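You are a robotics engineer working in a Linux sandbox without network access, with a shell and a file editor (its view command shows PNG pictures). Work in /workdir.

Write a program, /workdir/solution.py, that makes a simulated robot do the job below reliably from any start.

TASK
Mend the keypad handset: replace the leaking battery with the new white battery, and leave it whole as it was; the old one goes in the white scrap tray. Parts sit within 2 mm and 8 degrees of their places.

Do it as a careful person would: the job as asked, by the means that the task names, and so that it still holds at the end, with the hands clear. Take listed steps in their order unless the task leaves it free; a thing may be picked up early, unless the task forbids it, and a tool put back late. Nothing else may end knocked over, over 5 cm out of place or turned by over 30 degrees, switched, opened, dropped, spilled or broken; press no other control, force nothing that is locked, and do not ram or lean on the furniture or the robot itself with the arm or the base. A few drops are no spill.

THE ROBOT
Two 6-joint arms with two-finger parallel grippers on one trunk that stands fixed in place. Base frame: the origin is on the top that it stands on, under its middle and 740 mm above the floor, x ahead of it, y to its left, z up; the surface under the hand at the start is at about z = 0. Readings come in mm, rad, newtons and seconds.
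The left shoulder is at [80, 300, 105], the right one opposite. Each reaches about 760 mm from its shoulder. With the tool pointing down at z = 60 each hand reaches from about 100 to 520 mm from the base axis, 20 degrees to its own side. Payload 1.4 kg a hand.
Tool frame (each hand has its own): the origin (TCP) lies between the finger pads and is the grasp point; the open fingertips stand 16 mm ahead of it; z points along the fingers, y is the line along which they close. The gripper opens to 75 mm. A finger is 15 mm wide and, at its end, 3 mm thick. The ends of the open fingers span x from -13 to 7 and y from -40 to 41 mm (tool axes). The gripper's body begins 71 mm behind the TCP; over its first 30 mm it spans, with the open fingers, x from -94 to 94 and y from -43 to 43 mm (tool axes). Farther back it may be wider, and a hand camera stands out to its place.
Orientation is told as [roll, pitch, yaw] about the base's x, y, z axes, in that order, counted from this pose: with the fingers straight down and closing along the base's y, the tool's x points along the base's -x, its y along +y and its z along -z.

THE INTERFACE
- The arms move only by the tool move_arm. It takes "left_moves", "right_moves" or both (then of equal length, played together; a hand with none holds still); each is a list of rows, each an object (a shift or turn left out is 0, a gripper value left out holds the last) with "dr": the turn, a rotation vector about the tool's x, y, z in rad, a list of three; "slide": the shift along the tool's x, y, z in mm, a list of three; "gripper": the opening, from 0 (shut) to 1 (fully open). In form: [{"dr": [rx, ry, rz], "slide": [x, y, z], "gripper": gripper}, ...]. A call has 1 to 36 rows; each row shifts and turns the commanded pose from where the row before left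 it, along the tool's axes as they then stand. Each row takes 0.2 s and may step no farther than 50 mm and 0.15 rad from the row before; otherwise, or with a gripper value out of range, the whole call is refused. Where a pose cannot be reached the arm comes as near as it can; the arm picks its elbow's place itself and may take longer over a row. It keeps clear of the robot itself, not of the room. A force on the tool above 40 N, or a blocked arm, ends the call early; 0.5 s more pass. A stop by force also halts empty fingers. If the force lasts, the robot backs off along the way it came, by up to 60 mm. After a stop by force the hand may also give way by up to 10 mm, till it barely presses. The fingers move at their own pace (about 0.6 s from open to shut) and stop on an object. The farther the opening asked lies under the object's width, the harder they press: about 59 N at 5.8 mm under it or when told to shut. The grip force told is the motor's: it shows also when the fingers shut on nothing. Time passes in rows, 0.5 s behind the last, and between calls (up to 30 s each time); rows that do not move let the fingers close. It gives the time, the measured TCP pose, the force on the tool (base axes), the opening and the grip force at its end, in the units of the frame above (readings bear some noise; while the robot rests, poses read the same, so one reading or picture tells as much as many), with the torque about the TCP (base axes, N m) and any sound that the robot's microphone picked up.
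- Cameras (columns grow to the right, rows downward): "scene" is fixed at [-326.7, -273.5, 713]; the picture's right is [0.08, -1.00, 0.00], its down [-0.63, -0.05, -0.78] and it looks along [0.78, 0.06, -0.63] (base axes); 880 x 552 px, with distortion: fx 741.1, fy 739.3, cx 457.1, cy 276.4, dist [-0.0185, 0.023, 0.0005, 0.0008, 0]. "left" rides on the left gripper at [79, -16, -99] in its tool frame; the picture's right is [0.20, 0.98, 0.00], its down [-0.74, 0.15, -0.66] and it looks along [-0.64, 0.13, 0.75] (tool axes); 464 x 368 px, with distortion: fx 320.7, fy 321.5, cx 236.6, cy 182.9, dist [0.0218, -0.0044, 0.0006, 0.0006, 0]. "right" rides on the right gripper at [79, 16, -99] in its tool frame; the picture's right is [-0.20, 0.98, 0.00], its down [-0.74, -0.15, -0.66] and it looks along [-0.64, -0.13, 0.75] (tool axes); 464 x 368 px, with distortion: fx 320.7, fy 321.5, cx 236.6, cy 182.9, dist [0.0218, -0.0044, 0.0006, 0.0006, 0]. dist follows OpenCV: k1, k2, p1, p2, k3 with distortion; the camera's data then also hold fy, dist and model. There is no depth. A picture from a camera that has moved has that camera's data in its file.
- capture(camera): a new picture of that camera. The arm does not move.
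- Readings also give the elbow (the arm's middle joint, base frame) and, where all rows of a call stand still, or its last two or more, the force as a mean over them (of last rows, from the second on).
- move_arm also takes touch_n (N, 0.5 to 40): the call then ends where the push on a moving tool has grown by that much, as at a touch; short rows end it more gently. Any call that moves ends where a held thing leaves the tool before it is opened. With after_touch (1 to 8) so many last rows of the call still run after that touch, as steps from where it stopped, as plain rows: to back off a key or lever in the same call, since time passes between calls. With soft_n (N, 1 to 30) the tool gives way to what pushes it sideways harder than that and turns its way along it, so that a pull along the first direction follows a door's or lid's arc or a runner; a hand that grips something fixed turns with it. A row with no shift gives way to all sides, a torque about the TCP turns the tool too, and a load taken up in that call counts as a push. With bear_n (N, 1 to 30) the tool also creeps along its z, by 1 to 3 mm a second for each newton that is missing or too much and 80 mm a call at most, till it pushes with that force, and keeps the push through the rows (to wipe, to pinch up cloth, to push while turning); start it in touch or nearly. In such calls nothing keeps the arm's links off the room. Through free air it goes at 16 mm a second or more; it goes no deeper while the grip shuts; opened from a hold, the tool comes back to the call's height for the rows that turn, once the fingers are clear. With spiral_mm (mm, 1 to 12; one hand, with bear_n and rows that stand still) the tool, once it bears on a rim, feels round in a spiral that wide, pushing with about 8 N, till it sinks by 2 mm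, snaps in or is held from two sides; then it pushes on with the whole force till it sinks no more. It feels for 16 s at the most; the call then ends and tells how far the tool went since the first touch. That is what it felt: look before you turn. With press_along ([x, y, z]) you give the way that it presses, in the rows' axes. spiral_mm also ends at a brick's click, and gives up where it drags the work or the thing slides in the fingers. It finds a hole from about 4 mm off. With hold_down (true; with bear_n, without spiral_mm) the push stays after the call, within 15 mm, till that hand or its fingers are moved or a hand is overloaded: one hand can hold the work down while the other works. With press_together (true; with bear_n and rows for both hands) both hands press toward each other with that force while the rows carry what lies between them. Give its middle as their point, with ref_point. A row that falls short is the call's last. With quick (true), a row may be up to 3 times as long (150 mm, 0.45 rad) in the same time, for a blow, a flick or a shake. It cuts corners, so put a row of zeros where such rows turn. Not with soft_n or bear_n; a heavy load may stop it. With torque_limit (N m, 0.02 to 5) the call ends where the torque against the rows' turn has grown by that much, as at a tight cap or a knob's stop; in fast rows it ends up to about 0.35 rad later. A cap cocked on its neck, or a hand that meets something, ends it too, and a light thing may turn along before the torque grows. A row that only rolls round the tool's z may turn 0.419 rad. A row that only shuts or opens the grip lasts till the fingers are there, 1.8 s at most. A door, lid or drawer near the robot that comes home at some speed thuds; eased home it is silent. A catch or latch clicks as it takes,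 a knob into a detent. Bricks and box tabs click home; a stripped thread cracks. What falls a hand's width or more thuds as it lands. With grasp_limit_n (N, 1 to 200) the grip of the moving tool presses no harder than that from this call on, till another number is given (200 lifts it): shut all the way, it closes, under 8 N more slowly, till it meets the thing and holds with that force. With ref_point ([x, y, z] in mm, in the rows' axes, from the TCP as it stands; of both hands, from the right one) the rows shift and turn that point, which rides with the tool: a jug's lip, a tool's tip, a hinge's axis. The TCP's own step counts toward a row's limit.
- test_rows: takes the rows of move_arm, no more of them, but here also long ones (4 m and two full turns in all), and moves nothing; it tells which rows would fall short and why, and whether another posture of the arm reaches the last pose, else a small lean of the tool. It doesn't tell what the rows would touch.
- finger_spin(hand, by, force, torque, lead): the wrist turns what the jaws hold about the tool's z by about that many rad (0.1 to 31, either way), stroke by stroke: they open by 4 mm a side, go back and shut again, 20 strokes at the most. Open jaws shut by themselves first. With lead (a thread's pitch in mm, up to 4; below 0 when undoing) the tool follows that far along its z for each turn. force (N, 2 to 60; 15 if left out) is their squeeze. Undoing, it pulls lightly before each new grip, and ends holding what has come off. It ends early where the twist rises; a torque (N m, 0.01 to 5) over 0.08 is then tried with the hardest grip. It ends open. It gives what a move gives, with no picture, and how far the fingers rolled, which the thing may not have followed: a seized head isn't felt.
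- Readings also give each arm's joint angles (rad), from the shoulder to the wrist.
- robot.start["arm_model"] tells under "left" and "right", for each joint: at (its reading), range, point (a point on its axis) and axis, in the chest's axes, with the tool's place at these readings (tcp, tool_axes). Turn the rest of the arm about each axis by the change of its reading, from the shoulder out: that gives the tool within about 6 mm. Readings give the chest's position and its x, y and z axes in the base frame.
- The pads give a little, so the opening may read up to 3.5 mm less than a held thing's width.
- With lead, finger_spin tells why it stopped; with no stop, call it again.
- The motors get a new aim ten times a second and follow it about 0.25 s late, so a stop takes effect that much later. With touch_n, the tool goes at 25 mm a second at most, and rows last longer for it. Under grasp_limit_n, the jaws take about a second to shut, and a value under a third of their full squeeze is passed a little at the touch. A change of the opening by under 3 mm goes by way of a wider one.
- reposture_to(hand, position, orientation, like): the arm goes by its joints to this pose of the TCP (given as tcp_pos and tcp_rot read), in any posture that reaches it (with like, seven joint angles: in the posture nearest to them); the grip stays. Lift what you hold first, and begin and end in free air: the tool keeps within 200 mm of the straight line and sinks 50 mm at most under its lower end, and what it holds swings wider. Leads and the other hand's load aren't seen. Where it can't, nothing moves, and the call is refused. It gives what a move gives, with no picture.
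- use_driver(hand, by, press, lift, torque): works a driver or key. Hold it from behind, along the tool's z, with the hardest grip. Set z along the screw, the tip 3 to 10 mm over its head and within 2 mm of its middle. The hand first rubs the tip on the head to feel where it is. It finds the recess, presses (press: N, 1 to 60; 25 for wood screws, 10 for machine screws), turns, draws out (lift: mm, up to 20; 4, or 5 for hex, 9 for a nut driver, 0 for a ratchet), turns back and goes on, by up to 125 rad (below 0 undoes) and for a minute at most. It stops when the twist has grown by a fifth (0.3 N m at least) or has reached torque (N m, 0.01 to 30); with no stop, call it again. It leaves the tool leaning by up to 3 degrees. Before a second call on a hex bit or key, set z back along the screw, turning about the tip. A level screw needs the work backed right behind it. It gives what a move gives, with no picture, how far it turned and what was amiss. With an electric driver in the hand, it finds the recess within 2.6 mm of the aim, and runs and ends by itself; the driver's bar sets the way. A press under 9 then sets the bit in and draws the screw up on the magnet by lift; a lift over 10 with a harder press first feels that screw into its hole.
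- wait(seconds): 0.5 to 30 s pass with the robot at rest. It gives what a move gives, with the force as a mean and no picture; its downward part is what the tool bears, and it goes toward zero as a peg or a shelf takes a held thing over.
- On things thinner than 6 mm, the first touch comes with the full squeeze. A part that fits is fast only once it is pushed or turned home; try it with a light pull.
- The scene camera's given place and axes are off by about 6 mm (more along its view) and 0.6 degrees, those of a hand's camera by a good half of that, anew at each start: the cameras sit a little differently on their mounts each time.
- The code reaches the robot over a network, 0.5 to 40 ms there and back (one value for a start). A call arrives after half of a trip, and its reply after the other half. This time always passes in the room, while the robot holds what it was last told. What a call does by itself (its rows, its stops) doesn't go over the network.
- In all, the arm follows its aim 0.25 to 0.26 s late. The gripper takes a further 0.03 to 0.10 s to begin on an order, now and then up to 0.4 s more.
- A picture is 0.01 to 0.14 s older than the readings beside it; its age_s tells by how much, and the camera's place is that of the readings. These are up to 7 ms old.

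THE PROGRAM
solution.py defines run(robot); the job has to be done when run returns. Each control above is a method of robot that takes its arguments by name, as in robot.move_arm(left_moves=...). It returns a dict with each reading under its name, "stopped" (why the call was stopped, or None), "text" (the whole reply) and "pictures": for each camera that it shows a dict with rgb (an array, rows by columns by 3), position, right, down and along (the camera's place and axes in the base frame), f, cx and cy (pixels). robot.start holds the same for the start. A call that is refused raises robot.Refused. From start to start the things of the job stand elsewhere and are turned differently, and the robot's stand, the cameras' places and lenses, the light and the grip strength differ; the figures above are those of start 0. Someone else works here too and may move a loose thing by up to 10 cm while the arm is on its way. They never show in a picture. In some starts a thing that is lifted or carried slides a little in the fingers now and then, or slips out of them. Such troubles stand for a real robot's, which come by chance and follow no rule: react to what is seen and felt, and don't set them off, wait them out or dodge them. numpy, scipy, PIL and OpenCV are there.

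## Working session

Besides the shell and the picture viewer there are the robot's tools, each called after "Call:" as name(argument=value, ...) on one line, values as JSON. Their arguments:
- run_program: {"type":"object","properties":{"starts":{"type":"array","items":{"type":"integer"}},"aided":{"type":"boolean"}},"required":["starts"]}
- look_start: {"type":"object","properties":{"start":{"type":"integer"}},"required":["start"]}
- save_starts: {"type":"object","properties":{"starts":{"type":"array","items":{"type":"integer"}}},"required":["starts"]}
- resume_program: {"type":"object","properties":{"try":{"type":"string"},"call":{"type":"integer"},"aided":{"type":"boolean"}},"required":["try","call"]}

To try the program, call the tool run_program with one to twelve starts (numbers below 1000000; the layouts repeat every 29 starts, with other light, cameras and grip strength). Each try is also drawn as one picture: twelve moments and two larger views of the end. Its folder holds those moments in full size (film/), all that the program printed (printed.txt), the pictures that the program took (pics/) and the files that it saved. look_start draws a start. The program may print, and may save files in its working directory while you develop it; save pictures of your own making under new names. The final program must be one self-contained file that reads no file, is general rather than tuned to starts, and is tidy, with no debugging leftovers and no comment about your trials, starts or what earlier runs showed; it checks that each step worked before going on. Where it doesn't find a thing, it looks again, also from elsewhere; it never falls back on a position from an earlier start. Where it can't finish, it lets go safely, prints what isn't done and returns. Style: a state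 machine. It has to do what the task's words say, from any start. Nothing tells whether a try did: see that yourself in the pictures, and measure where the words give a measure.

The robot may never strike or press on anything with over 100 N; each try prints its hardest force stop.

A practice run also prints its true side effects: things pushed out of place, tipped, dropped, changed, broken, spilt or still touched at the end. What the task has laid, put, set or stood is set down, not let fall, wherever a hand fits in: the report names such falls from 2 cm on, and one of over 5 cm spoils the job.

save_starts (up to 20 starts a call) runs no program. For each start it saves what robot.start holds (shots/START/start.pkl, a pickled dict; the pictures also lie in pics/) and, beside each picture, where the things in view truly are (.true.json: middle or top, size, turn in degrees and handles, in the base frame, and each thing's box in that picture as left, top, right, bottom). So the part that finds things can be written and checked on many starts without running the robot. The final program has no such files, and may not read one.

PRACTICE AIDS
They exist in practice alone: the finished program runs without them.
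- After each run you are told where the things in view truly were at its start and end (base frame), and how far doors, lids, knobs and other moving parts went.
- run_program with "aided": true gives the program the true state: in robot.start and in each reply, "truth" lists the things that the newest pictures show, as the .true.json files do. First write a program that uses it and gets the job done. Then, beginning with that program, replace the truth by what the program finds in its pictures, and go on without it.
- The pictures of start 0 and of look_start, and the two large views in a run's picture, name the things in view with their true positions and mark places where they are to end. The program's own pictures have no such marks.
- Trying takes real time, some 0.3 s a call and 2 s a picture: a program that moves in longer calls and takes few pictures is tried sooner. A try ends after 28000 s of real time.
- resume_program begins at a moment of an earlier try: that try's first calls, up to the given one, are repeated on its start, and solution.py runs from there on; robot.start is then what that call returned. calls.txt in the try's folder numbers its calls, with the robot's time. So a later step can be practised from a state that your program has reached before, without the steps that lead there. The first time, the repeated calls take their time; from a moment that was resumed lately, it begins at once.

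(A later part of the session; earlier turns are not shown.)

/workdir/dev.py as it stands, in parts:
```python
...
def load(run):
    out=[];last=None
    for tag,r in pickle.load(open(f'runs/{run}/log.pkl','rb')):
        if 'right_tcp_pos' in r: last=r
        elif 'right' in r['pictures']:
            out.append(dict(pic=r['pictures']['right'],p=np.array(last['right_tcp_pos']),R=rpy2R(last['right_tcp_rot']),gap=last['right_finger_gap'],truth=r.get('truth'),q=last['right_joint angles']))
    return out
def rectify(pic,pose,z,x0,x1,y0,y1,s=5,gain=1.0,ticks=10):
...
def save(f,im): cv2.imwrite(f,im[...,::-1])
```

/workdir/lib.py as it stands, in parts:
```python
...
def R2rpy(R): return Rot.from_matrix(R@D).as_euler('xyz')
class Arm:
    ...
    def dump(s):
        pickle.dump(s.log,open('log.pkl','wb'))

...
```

View /workdir/v/m.png

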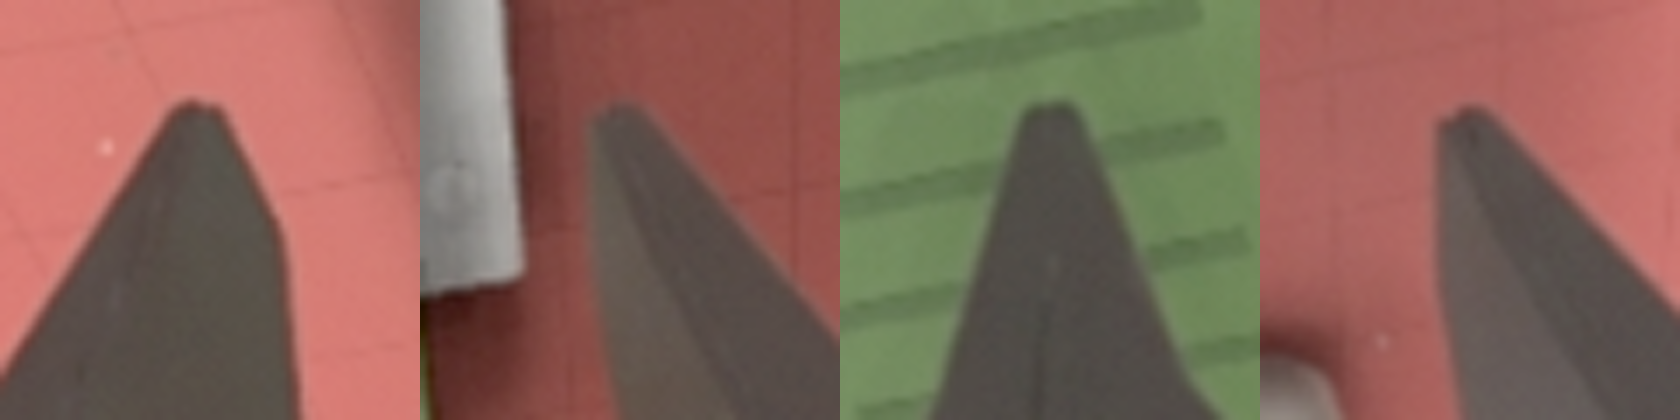

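```bash
cd /workdir && mkdir -p src && cat > src/a_geometry.py <<'EOF'
# ---------------------------------------------------------------- geometry

def pose(t=(0, 0, 0), R=None):
    T = np.eye(4)
    T[:3, 3] = t
    if R is not None:
        T[:3, :3] = R
    return T


def turn(v):
    return Rotation.from_rotvec(v).as_matrix()


def rotvec(R):
    return Rotation.from_matrix(R[:3, :3]).as_rotvec()


def flat(x, y, z, yaw=0.0):
    return pose((x, y, z), turn((0, 0, yaw)))


def inv(T):
    return pose(-T[:3, :3].T @ T[:3, 3], T[:3, :3].T)


def apply(T, P):
    return np.asarray(P, float) @ T[:3, :3].T + T[:3, 3]


def raised(T, dz):
    return pose((0, 0, dz)) @ T


def yaw_of(T):
    return float(np.arctan2(T[1, 0], T[0, 0]))


def tilt_of(T):
    return float(np.arccos(np.clip(T[2, 2], -1, 1)))


def wrap(angle):
    return (angle + np.pi) % (2 * np.pi) - np.pi


def screw(T):
    """A pose as six numbers: shift and rotation vector."""
    return np.r_[T[:3, 3], rotvec(T)]


def unscrew(v):
    return pose(v[:3], turn(v[3:]))


def spread(xy, z, tilt, yaw):
    """Uncertainty of a pose, from millimetres and degrees."""
    return np.r_[xy, xy, z, np.radians([tilt, tilt, yaw])]
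EOF
cat > src/b_edges.py <<'EOF'
# ---------------------------------------------------------------- fitting outlines to pictures

STEP, DARK_LINE, LIGHT_LINE, GRID_LINE = range(4)
FAINT = np.array([0.045, 0.035, 0.06, 0.015])      # contrast that counts half, for each kind of mark


class Marks:
    """Sample points on the edges and lines of a thing, in the thing's frame.

    Each has a direction, a kind and the colour found on its left. A point on the rim of a wall
    also has the way down that wall, so that it is used only where the wall does not confuse it.
    """

    FIELDS = ("at", "along", "kind", "colour", "wall", "width")

    def __init__(self, at, along, kind, colour, wall=0.0, width=0.0):
        self.at, self.along = np.asarray(at, float), np.asarray(along, float)
        for name, value in zip(self.FIELDS[2:], (kind, colour, wall, width)):
            setattr(self, name, np.broadcast_to(value, len(self.at)))

    def __add__(self, other):
        return Marks(*(np.concatenate([getattr(self, k), getattr(other, k)]) for k in self.FIELDS))

    def __getitem__(self, pick):
        return Marks(*(getattr(self, k)[pick] for k in self.FIELDS))

    def moved(self, T):
        return Marks(apply(T, self.at), self.along @ T[:3, :3].T, self.kind, self.colour, self.wall, self.width)


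def joined(marks):
    marks = list(marks)
    return sum(marks[1:], marks[0])


def line(a, b, kind, colour, wall=0.0, width=0.0, pitch=2.0, margin=1.0):
    a, b = np.array(a, float), np.array(b, float)
    length = np.linalg.norm(b - a)
    along = (b - a) / length
    s = np.linspace(margin, length - margin, max(1, int((length - 2 * margin) / pitch) + 1))
    return Marks(a + s[:, None] * along, np.tile(along, (len(s), 1)), kind, colour, wall, width)


def outline(x0, x1, y0, y1, z, colour, wall=0.0, corner=1.0, sides="ESWN"):
    """The straight stretches of a rectangle's rim: E is its end at x1, W at x0, N its side at y1."""
    ends = {"E": ((x1, y0), (x1, y1)), "N": ((x1, y1), (x0, y1)),
            "W": ((x0, y1), (x0, y0)), "S": ((x0, y0), (x1, y0))}
    return joined(line((*ends[k][0], z), (*ends[k][1], z), STEP, colour, wall, margin=corner) for k in sides)


def hidden(points, eye, solids):
    """Which points are screened from the eye by one of the solids, each (pose, low corner, high corner)."""
    out = np.zeros(len(points), bool)
    for T, low, high in solids:
        back = inv(T)
        p, ray = apply(back, points), apply(back, eye) - apply(back, points)
        ray = np.where(np.abs(ray) < 1e-9, 1e-9, ray)
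        a, b = (np.array(low) - p) / ray, (np.array(high) - p) / ray
        enter, leave = np.minimum(a, b).max(1), np.maximum(a, b).min(1)
        out |= (leave > np.maximum(enter, 0.002)) & (enter < 1)
    return out


class Fit:
    def __init__(self, T, share, seen):
        self.T, self.share, self.seen = T, share, seen


class View:
    """One picture with its lens and the pose of its camera."""

    def __init__(self, picture):
        self.rgb = picture["rgb"].astype(np.float32)
        self.height, self.width = self.rgb.shape[:2]
        self.f = np.array([picture["f"], picture.get("fy", picture["f"])])
        self.c = np.array([picture["cx"], picture["cy"]])
        self.dist = np.array(picture.get("dist", np.zeros(5)), float)
        u, _, v = np.linalg.svd(np.array([picture["right"], picture["down"], picture["along"]], float).T)
        self.T = pose(picture["position"], u @ v)
        self.blocked = np.zeros((self.height, self.width), np.uint8)
        self.colours = colour_maps(self.rgb)

    def project(self, points):
        X = apply(inv(self.T), points)
        x, y = (X[:, :2] / np.maximum(X[:, 2:], 1.0)).clip(-2, 2).T
        k1, k2, p1, p2, k3 = self.dist
        r2 = x * x + y * y
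        k = 1 + r2 * (k1 + r2 * (k2 + r2 * k3))
        return np.c_[x * k + 2 * p1 * x * y + p2 * (r2 + 2 * x * x),
                     y * k + p1 * (r2 + 2 * y * y) + 2 * p2 * x * y] * self.f + self.c

    def on_plane(self, pixels, z):
        K = np.array([[self.f[0], 0, self.c[0]], [0, self.f[1], self.c[1]], [0, 0, 1]])
        n = cv2.undistortPoints(np.asarray(pixels, float).reshape(-1, 1, 2), K, self.dist).reshape(-1, 2)
        rays = np.c_[n, np.ones(len(n))] @ self.T[:3, :3].T
        return self.T[:3, 3] + rays * ((z - self.T[2, 3]) / np.minimum(rays[:, 2], -1e-3))[:, None]

    def shows(self, points, border=3):
        uv = self.project(points)
        inside = ((uv > border) & (uv < np.array([self.width, self.height]) - 1 - border)).all(1)
        inside &= apply(inv(self.T), points)[:, 2] > 10
        return inside & (self.sample(self.blocked, uv[None])[0] == 0)

    @staticmethod
    def sample(image, uv):
        uv = uv.astype(np.float32)
        return cv2.remap(image, uv[..., 0], uv[..., 1], cv2.INTER_LINEAR, borderMode=cv2.BORDER_REPLICATE)

    def colour_at(self, colour, points):
        return self.sample(self.colours[colour], self.project(points)[None])[0]

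    def frames(self, marks, T):
        """Each mark's pixel, the unit vectors along it and to its outer side, and pixels per millimetre."""
        at, along = apply(T, marks.at), marks.along @ T[:3, :3].T
        uv = self.project(at)
        tangent = self.project(at + 0.1 * along) - uv
        tangent /= np.linalg.norm(tangent, axis=1, keepdims=True) + 1e-12
        normal = np.c_[-tangent[:, 1], tangent[:, 0]]
        scale = ((self.project(at + 0.1 * np.cross(along, T[:3, 2])) - uv) * normal).sum(1) * 10
        return uv, tangent, normal, np.abs(scale)

    def usable(self, marks, T, solids):
        at = apply(T, marks.at)
        ok = self.shows(at) & ~hidden(at + 0.3 * T[:3, 2], self.T[:3, 3], solids)
        uv, _, normal, _ = self.frames(marks, T)
        wall = ((self.project(at - marks.wall[:, None] * T[:3, 2]) - uv) * normal).sum(1)
        rim = (wall < 0.6) | (wall > 3.5)
        foot = wall < -3.5
        return marks[ok & np.where(marks.wall < 0, foot, rim)]

    def profiles(self, marks, T, reach):
        """How much the picture looks like each mark at offsets across it, in half pixels."""
        uv, tangent, normal, scale = self.frames(marks, T)
        pad = 12
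        offsets = np.arange(-2 * reach - pad, 2 * reach + pad + 1) * 0.5
        across = uv[:, None] + offsets[None, :, None] * normal[:, None]
        stretch = np.where(marks.kind == GRID_LINE, 1.5, 0.8)[:, None, None] * tangent[:, None]
        rgb = np.mean([self.sample(self.rgb, across + k * stretch) for k in (-2, -1, 0, 1, 2)], axis=0)
        rgb = gaussian_filter1d(rgb, 1.0, axis=1)
        count = len(offsets) - 2 * pad
        index = np.arange(count)[None] + pad
        rows = np.arange(len(uv))[:, None]
        step = np.linalg.norm(rgb[rows, index + 1] - rgb[rows, index - 1], axis=2) / 1.7
        level = rgb.max(2)
        gap = np.clip(np.round(marks.width * scale + 3), 4, pad).astype(int)[:, None]
        left, middle, right = level[rows, index - gap], level[rows, index], level[rows, index + gap]
        bump = (left + right) / 2 - middle
        bump = np.where((marks.kind == LIGHT_LINE)[:, None], -bump, bump)
        plain = np.abs(left - right) < 2 * bump + 1
        raw = np.where((marks.kind == STEP)[:, None], step, bump) / (level.mean(1, keepdims=True) + 30)
        gate = np.ones_like(raw)
        for colour in np.unique(marks.colour):
            pick = marks.colour == colour
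            gate[pick] = self.sample(self.colours[colour], across[pick])[:, pad - 5:pad - 5 + count]
        gate *= plain | (marks.kind == STEP)[:, None]
        strength = np.maximum(raw, 0)
        return raw, gate * strength / (strength + FAINT[marks.kind][:, None]), normal

    def gains(self, marks, T, normal):
        """Pixels that each mark moves across itself for each of the six ways the thing can move."""
        uv = self.project(apply(T, marks.at))
        columns = []
        for k, size in enumerate((0.05,) * 3 + (0.0005,) * 3):
            moved = self.project(apply(T @ unscrew(np.eye(6)[k] * size), marks.at))
            columns.append(((moved - uv) * normal).sum(1) / size)
        return np.array(columns).T

    def measure(self, marks, T, reach):
        """The offset in pixels of the best edge near each mark, and how clear it is."""
        raw, score, normal = self.profiles(marks, T, reach)
        offsets = np.arange(-2 * reach, 2 * reach + 1) * 0.5
        peak = np.zeros(raw.shape, bool)
        peak[:, 1:-1] = (raw[:, 1:-1] >= raw[:, :-2]) & (raw[:, 1:-1] > raw[:, 2:])
        best = (peak * score * np.maximum(raw, 0) * np.exp(-0.5 * (offsets / (0.6 * reach)) ** 2)).argmax(1)
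        best = best.clip(1, len(offsets) - 2)
        rows = np.arange(len(best))
        a, b, c = raw[rows, best - 1], raw[rows, best], raw[rows, best + 1]
        fine = (0.5 * (a - c) / np.minimum(a - 2 * b + c, -1e-9)).clip(-1, 1)
        return offsets[best] + 0.5 * fine, (peak * score)[rows, best], normal

    def search(self, marks, T, sigma, reach):
        """The pose, within about sigma of T, at which the most marks lie on something like them."""
        _, score, normal = self.profiles(marks, T, reach)
        gains = self.gains(marks, T, normal) * sigma * 2
        rows = np.arange(len(score))[:, None]
        dice = np.random.default_rng(0)
        mean, root = np.zeros(6), np.eye(6)
        for blur in (5.0, 4.0, 3.0, 2.5, 2.0, 1.5, 1.0):
            soft = np.pad(gaussian_filter1d(score, blur, axis=1), ((0, 0), (1, 1)))
            tries = mean + dice.standard_normal((700, 6)) @ root.T
            tries[0] = mean
            index = np.rint(gains @ tries.T + 2 * reach + 1).astype(int).clip(0, soft.shape[1] - 1)
            value = soft[rows, index].mean(0) - 0.002 * (tries ** 2).sum(1)
            elite = tries[np.argsort(-value)[:30]]
            mean = elite[:8].mean(0)
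            root = np.linalg.cholesky((elite - mean).T @ (elite - mean) / len(elite) * 1.3 + 1e-6 * np.eye(6))
        return T @ unscrew(mean * sigma)

    def fit(self, marks, guess, sigma, solids=(), reach=0, start=None):
        """Fits the thing's pose to the picture; sigma tells how far it may be from the guess."""
        T = guess if start is None else start
        use = self.usable(marks, T, solids)
        if len(use.at) < 20:
            return Fit(guess, 0.0, 0)
        if reach:
            T = self.search(use, T, sigma, reach)
        share = 0.0
        for span, cut in ((4, 3.0), (3, 1.8), (2, 1.2), (2, 1.0)):
            use = self.usable(marks, T, solids)
            if len(use.at) < 20:
                return Fit(guess, 0.0, 0)
            offset, clear, normal = self.measure(use, T, span)
            gains = self.gains(use, T, normal)
            away = screw(inv(guess) @ T)
            change = np.zeros(6)
            for _ in range(4):
                rest = offset - gains @ change
                weight = 2.0 * clear ** 2 * np.maximum(0, 1 - (rest / cut) ** 2) ** 2
                change = np.linalg.solve((gains.T * weight) @ gains + np.diag(sigma ** -2.0),
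                                         (gains.T * weight) @ offset - away / sigma ** 2)
            T = T @ unscrew(change)
            share = float(np.mean((np.abs(offset - gains @ change) < 0.8) & (clear > 0.25)))
        return Fit(T, share, len(use.at))
EOF
cat > src/c_colours.py <<'EOF'
# ---------------------------------------------------------------- colours

ANY, RED, GREEN, YELLOW, BLUE, PALE, GREY = range(7)


def colour_maps(rgb):
    """For each colour, how well each pixel matches it, from 0 to 1."""
    r, g, b = cv2.split(cv2.GaussianBlur(rgb, (0, 0), 0.6))
    top = np.maximum(np.maximum(r, g), b) + 8

    def ramp(value, low, high):
        return np.clip((value - low) / (high - low), 0, 1)

    red = ramp((r - g) / top, 0.2, 0.34) * ramp((g - b) / top, 0.2, 0.12)
    green = ramp((g - np.maximum(r, b)) / top, 0.06, 0.14) * ramp((g - b) / top, 0.14, 0.22)
    yellow = ramp((g - b) / top, 0.26, 0.38) * ramp((r - g) / top, 0.0, 0.08)
    blue = ramp((b - r) / top, 0.2, 0.34)
    grey = 1 - np.maximum.reduce([red, green, yellow, blue])
    return {ANY: np.ones_like(r), RED: red, GREEN: green, YELLOW: yellow, BLUE: blue,
            PALE: grey * ramp(top, 70, 95), GREY: grey}
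EOF
cat > src/head.py <<'EOF'
import cv2
import numpy as np
from scipy.ndimage import gaussian_filter1d
from scipy.spatial.transform import Rotation
EOF
cat > eng.py <<'EOF'
for _f in ('head','a_geometry','c_colours','b_edges'): exec(open(f'/workdir/src/{_f}.py').read())
import pickle
from dev import load, save
from lib import R2rpy
def finger_block(v,tool,gap):
    for s in (-1,1):
        P=np.array([(x,s*(gap/2+y),z) for x,y,z in [(8,-2,16),(8,5,16),(-12,-2,16),(-12,5,16),(14,-2,-10),(14,16,-10),(-18,-2,-10),(20,-2,-60),(-25,-2,-60),(20,50,-45)]])
        cv2.fillConvexPoly(v.blocked,cv2.convexHull(v.project(apply(tool,P)).astype(np.int32)),255)
    v.blocked[310:]=255
def grid(x0,x1,y0,y1,z=9):
    m=[line((x,y0,z),(x,y1,z),GRID_LINE,RED,pitch=4,margin=2) for x in np.arange(170,560,20) if x0<=x<=x1]
    m+=[line((x0,y,z),(x1,y,z),GRID_LINE,RED,pitch=4,margin=2) for y in np.arange(-320,-30,20) if y0<=y<=y1]
    return joined(m)
def draw(v,sets,s=3,crop=None,gamma=0.75):
    im=cv2.resize((255*(v.rgb/255)**gamma).astype(np.uint8),None,fx=s,fy=s,interpolation=cv2.INTER_CUBIC)
    for marks,T,solids in sets:
        u=v.usable(marks,T,solids)
        if not len(u.at): continue
        off,cl,_=v.measure(u,T,2)
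        for p,o,c in zip(v.project(apply(T,u.at)),off,cl):
            cv2.circle(im,tuple(np.round((p+.5)*s-.5).astype(int)),1,(0,255,255) if abs(o)<.8 and c>.25 else (255,0,255),-1)
    if crop: im=im[crop[1]*s:crop[3]*s,crop[0]*s:crop[2]*s]
    return im
EOF
python3 - <<'EOF'
from eng import *
import time
I=np.eye(4)
G=grid(170,550,-320,-40)
solids=[(I,(298,-187,9),(422,-133,29)),(I,(328,-198,9),(392,-122,16)),(I,(288,-175,9),(432,-145,16))]
out=[];ims=[]
for run in ('004_start2','009_start2','010_start2','012_start2','013_start2'):
  for k,d in enumerate(load(run)):
    v=View(d['pic']); tool=pose(d['p'],d['R']); mount=inv(tool)@v.T
    tt=pose(d['p']+[3.4,-2,-5.4],d['R']@turn(np.radians([2,2,.8])))
    v.T=tt@mount; finger_block(v,tt,d['gap'])
    piv=pose((tt[0,3],tt[1,3],9))
    g=G[np.linalg.norm(G.at-v.T[:3,3],axis=1)<230].moved(inv(piv))
    t=time.time()
    f=v.fit(g,piv,spread(3,3,1,1),solids,reach=14)
    v.T=piv@inv(f.T)@v.T
    f=v.fit(g,piv,spread(3,3,1,1),solids)
    v.T=piv@inv(f.T)@v.T
    true=v.T@inv(mount)
    print(run[:3],k,d['p'],R2rpy(d['R']).round(2),'d',(true[:3,3]-d['p']).round(2),'E',np.degrees(rotvec(inv(tool)@true)).round(2),round(f.share,2),f.seen,round(time.time()-t,2))
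    d['T']=v.T; d['run']=run; d['k']=k; d['share']=f.share; out.append(d)
    if (run[:3],k) in(('004',1),('013',7)): ims.append(draw(v,[(g,piv,solids)],2))
pickle.dump(out,open('posed.pkl','wb'))
save('v/m.png',np.hstack(ims))
EOF
```

```text
004 0 [ 348.7 -159.7   87.4] [0.   0.02 0.  ] d [ 3.04 -2.95 -7.17] E [1.34 2.03 0.88] 0.88 323 0.2
004 1 [ 351.  -156.9   66.6] [ 0.03 -0.04  0.02] d [ 3.1  -3.4  -7.88] E [1.46 2.13 0.95] 0.88 314 0.19
004 2 [ 372.6 -156.4   54.8] [ 0.03 -0.04  0.02] d [ 3.2  -3.03 -7.62] E [1.4  1.96 0.86] 0.83 348 0.22
004 3 [ 370.9 -157.4   42.4] [ 0.04 -0.04  0.02] d [ 2.16 -2.09 -7.02] E [1.41 1.68 0.61] 0.74 331 0.21
004 4 [ 370.9 -157.1   42.1] [ 0.04 -0.04  0.01] d [ 2.32 -2.07 -7.  ] E [1.33 1.69 0.62] 0.89 283 0.2
004 5 [ 370.8 -156.7   56.3] [ 0.04 -0.03  0.02] d [ 3.26 -1.8  -7.81] E [1.31 1.35 0.68] 0.83 314 0.2
004 6 [ 372.3 -157.    88.4] [ 0.03 -0.02  0.01] d [ 3.67 -1.03 -7.87] E [1.34 1.87 0.71] 0.88 300 0.19
009 0 [ 348.8 -159.6   87.6] [0.   0.02 0.  ] d [ 3.12 -3.05 -7.15] E [1.34 2.02 0.88] 0.88 320 0.19
009 1 [ 351.5 -157.6   66.7] [ 0.03 -0.05  0.01] d [ 3.16 -3.51 -7.65] E [1.53 2.05 0.94] 0.88 312 0.2
009 2 [ 367.9 -156.1   55.6] [ 0.03 -0.04  0.02] d [ 2.99 -2.27 -6.82] E [1.42 1.87 0.87] 0.83 361 0.22
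009 3 [ 363.8 -156.5   34.8] [ 0.04 -0.02  0.02] d [ 3.38 -2.65 -7.59] E [1.17 1.8  0.81] 0.82 255 0.19
009 4 [ 363.5 -158.    59.8] [ 0.04 -0.01  0.02] d [ 3.59 -1.32 -7.98] E [1.23 1.84 0.79] 0.8 317 0.21
009 5 [ 363.8 -248.3   50.1] [ 0.03 -0.    0.01] d [ 2.53  2.09 -6.67] E [0.9  2.31 0.85] 0.45 449 0.25
009 6 [ 345.8 -158.    65.2] [ 0.03 -0.03  0.02] d [ 3.82 -2.84 -8.02] E [1.33 1.89 0.88] 0.56 311 0.2
009 7 [ 371.2 -158.4   54.7] [ 0.03 -0.03  0.01] d [ 2.17 -1.33 -6.66] E [1.67 1.43 0.71] 0.43 357 0.16
009 8 [ 336.1 -158.    54.7] [ 0.03 -0.33  0.02] d [ 4.59 -4.47 -9.56] E [1.55 2.16 0.36] 0.56 284 0.14
009 9 [ 371.7 -157.2   56.6] [ 0.04 -0.03  1.52] d [-0.03 -3.37 -7.14] E [-1.68  2.08  1.1 ] 0.86 349 0.15
009 10 [ 371.4 -158.    57.1] [ 0.04 -0.03 -1.49] d [ 0.87 -5.78 -9.5 ] E [ 1.91 -1.06  0.56] 0.56 295 0.13
009 11 [ 371.4 -157.4   61.3] [0.04 0.17 0.02] d [ 3.54 -2.28 -5.7 ] E [1.39 0.92 1.29] 0.45 418 0.16
010 0 [ 348.7 -159.6   88.3] [0.   0.02 0.  ] d [ 3.09 -2.96 -7.24] E [1.35 2.02 0.88] 0.86 317 0.15
010 1 [ 351.3 -158.2   67. ] [ 0.03 -0.05  0.02] d [ 2.91 -2.86 -7.73] E [1.52 2.07 0.81] 0.88 317 0.14
010 2 [ 368.  -156.5   55.1] [ 0.03 -0.04  0.01] d [ 2.96 -1.21 -7.1 ] E [1.31 1.93 0.61] 0.82 359 0.15
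010 3 [ 365.2 -157.7   42.7] [ 0.04 -0.02  0.02] d [ 3.24 -1.46 -7.71] E [1.14 1.51 0.59] 0.81 283 0.13
010 4 [ 364.9 -157.8   71. ] [ 0.03 -0.01  0.02] d [ 3.44 -1.39 -7.74] E [1.26 1.85 0.73] 0.85 328 0.14
010 5 [ 362.5 -249.7   43. ] [0.03 0.   0.01] d [ 2.48  1.35 -7.34] E [0.58 2.07 0.64] 0.55 458 0.18
010 6 [ 345.5 -159.    65.9] [ 0.03 -0.03  0.01] d [ 3.86 -2.32 -7.97] E [1.32 1.9  0.85] 0.69 316 0.14
010 7 [ 370.7 -160.1   55.2] [ 0.03 -0.03  0.01] d [ 2.   -1.4  -6.56] E [1.64 1.52 0.71] 0.5 358 0.15
010 8 [ 336.1 -159.8   55.3] [ 0.03 -0.33  0.01] d [ 4.44 -4.25 -9.59] E [1.56 2.1  0.36] 0.66 288 0.13
010 9 [ 371.2 -159.2   57. ] [ 0.03 -0.03  1.51] d [ 0.31 -2.99 -6.9 ] E [-1.51  2.12  1.13] 0.85 343 0.22
010 10 [ 371.2 -156.5   57.6] [ 0.04 -0.03 -1.49] d [ 0.73 -5.55 -9.6 ] E [ 1.85 -1.11  0.49] 0.6 287 0.2
010 11 [ 370.9 -158.    61.1] [0.04 0.16 0.01] d [ 3.61 -2.61 -5.47] E [1.35 0.91 1.32] 0.51 409 0.2
012 0 [ 371.1 -159.    34.4] [ 0.04 -0.03  0.01] d [ 2.35 -2.48 -6.93] E [1.55 1.76 0.75] 0.51 286 0.17
012 1 [ 371.3 -156.4   34.4] [ 0.04 -0.03  0.01] d [ 2.72 -2.02 -6.71] E [1.46 1.7  0.75] 0.55 265 0.17
012 2 [ 373.  -155.7   38.4] [ 0.04 -0.04  0.03] d [ 2.56 -2.32 -6.87] E [1.48 1.76 0.78] 0.52 279 0.14
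012 3 [ 370.9 -156.5   60.1] [ 0.03 -0.01  0.03] d [ 3.5  -2.03 -7.86] E [1.61 1.31 0.86] 0.51 322 0.15
012 4 [ 215.  -160.3   64.7] [ 0.03 -0.03  0.02] d [ 4.38 -4.72 -8.35] E [1.95 1.6  0.91] 0.56 471 0.18
012 5 [ 216.6 -159.1   31.2] [ 0.03 -0.03  0.01] d [ 4.29 -5.17 -8.23] E [1.9  1.53 0.84] 0.55 358 0.17
012 6 [ 221.  -156.    58.8] [ 0.03 -0.03  0.01] d [ 5.4  -4.78 -8.89] E [1.86 1.43 0.91] 0.58 478 0.25
012 7 [ 347.2 -158.2   68. ] [ 0.03 -0.03  0.01] d [ 3.5  -1.92 -7.34] E [1.44 1.71 0.66] 0.69 324 0.21
012 8 [ 371.1 -159.    54.8] [ 0.03 -0.04  0.01] d [ 2.35 -1.86 -6.76] E [1.6  1.48 0.71] 0.54 357 0.25
012 9 [ 373.3 -157.2   48.2] [ 0.04 -0.04  0.02] d [ 2.15 -1.66 -6.58] E [1.61 1.5  0.68] 0.53 341 0.26
012 10 [ 372.  -158.1   58.3] [ 0.03 -0.03  1.51] d [ 0.81 -3.04 -7.75] E [-1.47  2.2   1.09] 0.84 341 0.21
012 11 [ 369.9 -157.8   57. ] [ 0.03 -0.04 -1.48] d [ 0.75 -5.54 -9.51] E [ 1.99 -1.09  0.43] 0.53 293 0.33
012 12 [ 372.6 -161.1   55.9] [ 0.04 -0.04 -1.72] d [ 0.43 -2.44 -8.75] E [ 1.15 -0.5   1.09] 0.29 320 0.25
013 0 [ 370.5 -156.9   33.7] [ 0.04 -0.04  0.02] d [ 3.17 -3.4  -6.56] E [1.51 1.65 0.88] 0.52 272 0.21
013 1 [ 370.5 -156.9   33.6] [ 0.04 -0.04  0.01] d [ 3.12 -2.32 -6.27] E [1.57 1.58 0.79] 0.57 254 0.14
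013 2 [ 369.2 -157.9   41.8] [ 0.04 -0.02  0.01] d [ 3.76 -1.52 -7.4 ] E [1.58 1.4  0.75] 0.55 269 0.18
013 3 [ 369.6 -157.4   66. ] [ 0.03 -0.01  0.01] d [ 3.64 -1.86 -7.8 ] E [1.46 1.85 0.84] 0.55 326 0.2
013 4 [ 504.9 -148.5   58.2] [ 0.05 -0.09  0.02] d [ 2.34 -0.38 -9.29] E [1.1  1.95 0.69] 0.47 431 0.19
013 5 [ 505.9 -158.1   31.1] [ 0.04 -0.03  0.01] d [ 2.16 -0.4  -8.26] E [1.14 1.88 0.72] 0.45 316 0.16
013 6 [ 506.8 -156.    31.5] [ 0.05 -0.04  0.01] d [ 2.36  0.15 -8.08] E [0.9  1.95 0.74] 0.4 322 0.18
013 7 [ 345.9 -157.1   65.3] [ 0.03 -0.04  0.02] d [ 2.87 -3.39 -7.72] E [1.43 2.13 0.94] 0.67 323 0.22
013 8 [ 373.3 -157.    57.9] [ 0.04 -0.04  0.01] d [ 1.6  -1.41 -6.08] E [2.41 0.49 0.87] 0.43 374 0.21
013 9 [ 361.5 -159.4   46.3] [ 0.03 -0.03  0.01] d [ 2.65 -3.73 -7.12] E [2.17 0.96 1.  ] 0.43 327 0.24
013 10 [ 370.1 -155.3   53.4] [ 0.06 -0.03  1.54] d [-0.55 -3.04 -7.39] E [-1.91  2.09  1.05] 0.82 339 0.24
013 11 [ 370.4 -157.7   59.1] [ 0.03 -0.04 -1.49] d [ 0.56  1.97 -6.91] E [ 0.71 -1.24  0.69] 0.26 316 0.18
```

View /workdir/v/m.png

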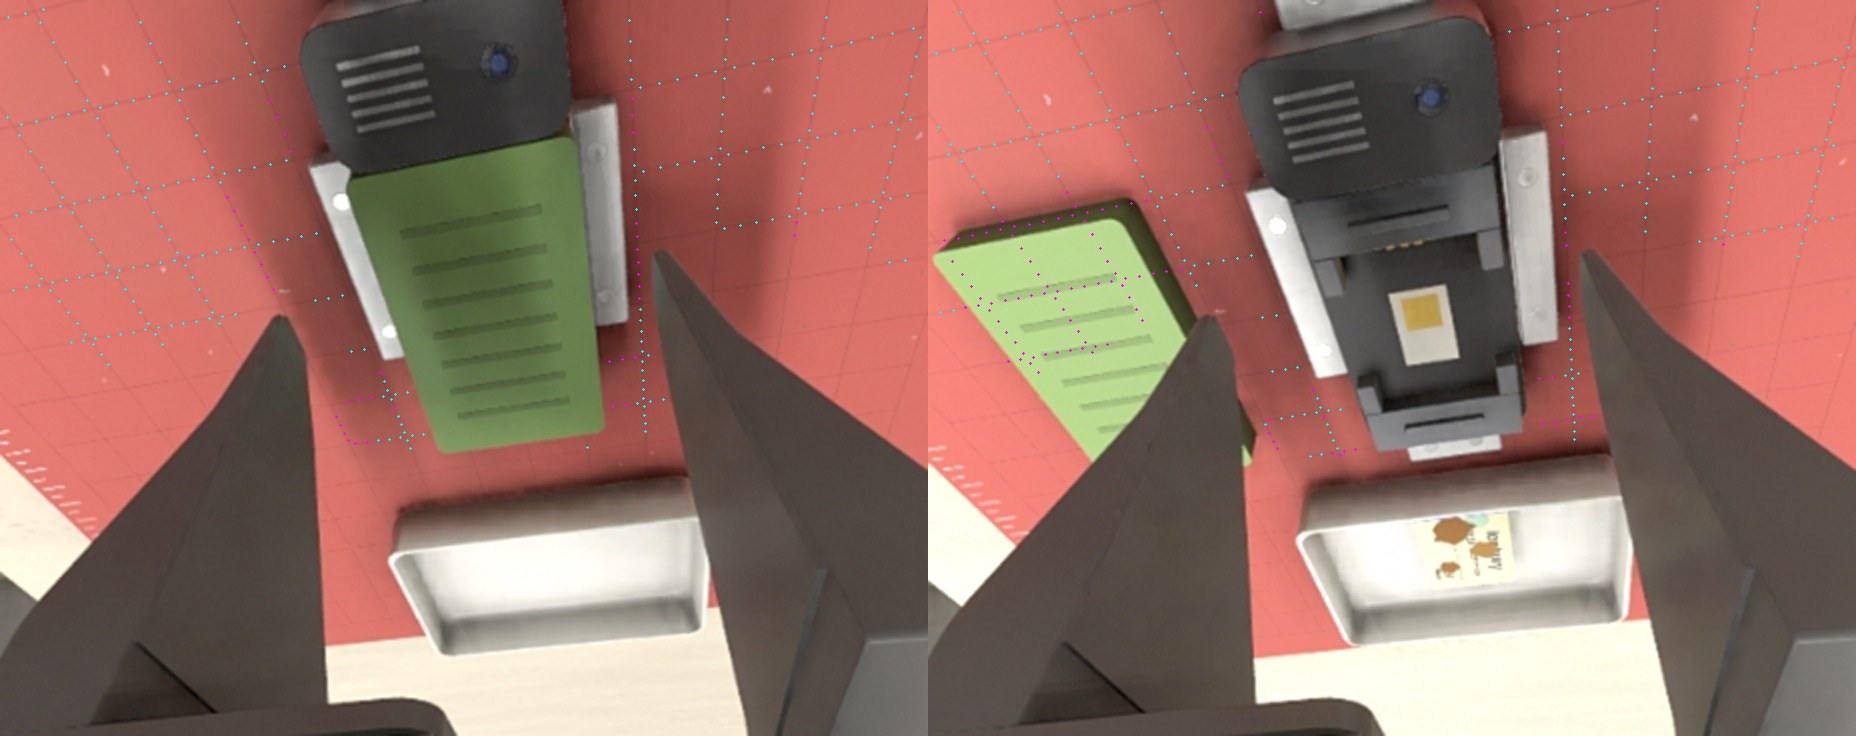

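```bash
cd /workdir && cat > repose.py <<'EOF'
from eng import *
I=np.eye(4)
G=grid(170,550,-320,-40)
solids=[(I,(298,-187,9),(422,-133,29)),(I,(328,-198,9),(392,-122,16)),(I,(288,-175,9),(432,-145,16))]
out=[]
for run in ('004_start2','009_start2','010_start2','012_start2','013_start2'):
  for k,d in enumerate(load(run)):
    v=View(d['pic']); tool=pose(d['p'],d['R']); mount=inv(tool)@v.T
    tt=pose(d['p']+[2.6,-2.6,-7.5],turn(np.radians([-1.4,1.8,-.8]))@d['R'])
    v.T=tt@mount; finger_block(v,tt,d['gap'])
    piv=pose((tt[0,3],tt[1,3],9))
    g=G[np.linalg.norm(G.at-v.T[:3,3],axis=1)<260]
    red=cv2.erode(v.colours[RED],np.ones((7,7)))
    g=g[v.sample(red,v.project(g.at)[None])[0]>.5].moved(inv(piv))
    for reach in (16,6,0):
        f=v.fit(g,piv,spread(2.5,2,.8,.6),solids,reach=reach)
        v.T=piv@inv(f.T)@v.T
    true=v.T@inv(mount)
    if f.share<.8: print(run[:3],k,d['p'],'d',(true[:3,3]-d['p']).round(2),'E',np.degrees(rotvec(true@inv(tool))).round(2),round(f.share,2),f.seen)
    d['T']=v.T; d['run']=run[:3]; d['k']=k; d['share']=f.share; d['blocked']=v.blocked; out.append(d)
pickle.dump(out,open('posed.pkl','wb'))
EOF
python3 repose.py; python3 - <<'EOF'
from eng import *
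from dev import rectify
P={(d['run'],d['k']):d for d in pickle.load(open('posed.pkl','rb'))}
def r(key,z,box=(285,435,-200,-120),gain=1.7):
    d=P[key]; return rectify(d['pic'],(d['T'][:3,3],d['T'][:3,:3]),z,*box,s=6,gain=gain)
save('v/m.png',np.vstack([np.hstack([r(('013',10),23),r(('013',11),23)]),np.hstack([r(('013',7),23),r(('009',9),16,gain=1)]),np.hstack([r(('010',9),27),r(('012',10),23)])]))
EOF
```

```text
004 1 [ 351.  -156.9   66.6] d [ 3.08 -3.39 -7.88] E [-1.46  2.11 -0.94] 0.8 446
004 3 [ 370.9 -157.4   42.4] d [ 2.34 -2.   -7.19] E [-1.5   2.04 -0.65] 0.78 320
009 6 [ 345.8 -158.    65.2] d [ 3.83 -2.83 -8.02] E [-1.33  1.9  -0.86] 0.73 344
009 7 [ 371.2 -158.4   54.7] d [ 2.58 -1.49 -6.98] E [-1.44  1.99 -0.66] 0.66 278
009 8 [ 336.1 -158.    54.7] d [ 4.58 -4.47 -9.55] E [-1.41  2.13 -0.78] 0.77 260
009 10 [ 371.4 -158.    57.1] d [ 0.87 -5.76 -9.48] E [-1.23  1.79 -0.67] 0.79 217
009 11 [ 371.4 -157.4   61.3] d [ 4.19 -2.43 -6.18] E [-1.4   1.72 -0.96] 0.74 295
010 6 [ 345.5 -159.    65.9] d [ 3.86 -2.31 -7.97] E [-1.32  1.91 -0.83] 0.79 374
010 7 [ 370.7 -160.1   55.2] d [ 2.38 -1.55 -6.81] E [-1.45  2.09 -0.68] 0.74 284
012 0 [ 371.1 -159.    34.4] d [ 2.34 -2.48 -6.93] E [-1.55  1.76 -0.74] 0.75 194
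012 1 [ 371.3 -156.4   34.4] d [ 2.72 -2.02 -6.7 ] E [-1.47  1.7  -0.73] 0.77 187
012 3 [ 370.9 -156.5   60.1] d [ 3.53 -2.03 -7.88] E [-1.62  1.32 -0.83] 0.79 210
012 8 [ 371.1 -159.    54.8] d [ 2.69 -1.92 -6.97] E [-1.49  1.98 -0.71] 0.76 275
012 11 [ 369.9 -157.8   57. ] d [ 0.75 -5.56 -9.52] E [-1.23  1.87 -0.55] 0.78 236
013 9 [ 361.5 -159.4   46.3] d [ 3.2  -4.14 -7.83] E [-1.54  2.09 -0.89] 0.79 197
013 11 [ 370.4 -157.7   59.1] d [ 0.86 -5.67 -9.58] E [-1.34  1.74 -0.55] 0.79 197
```

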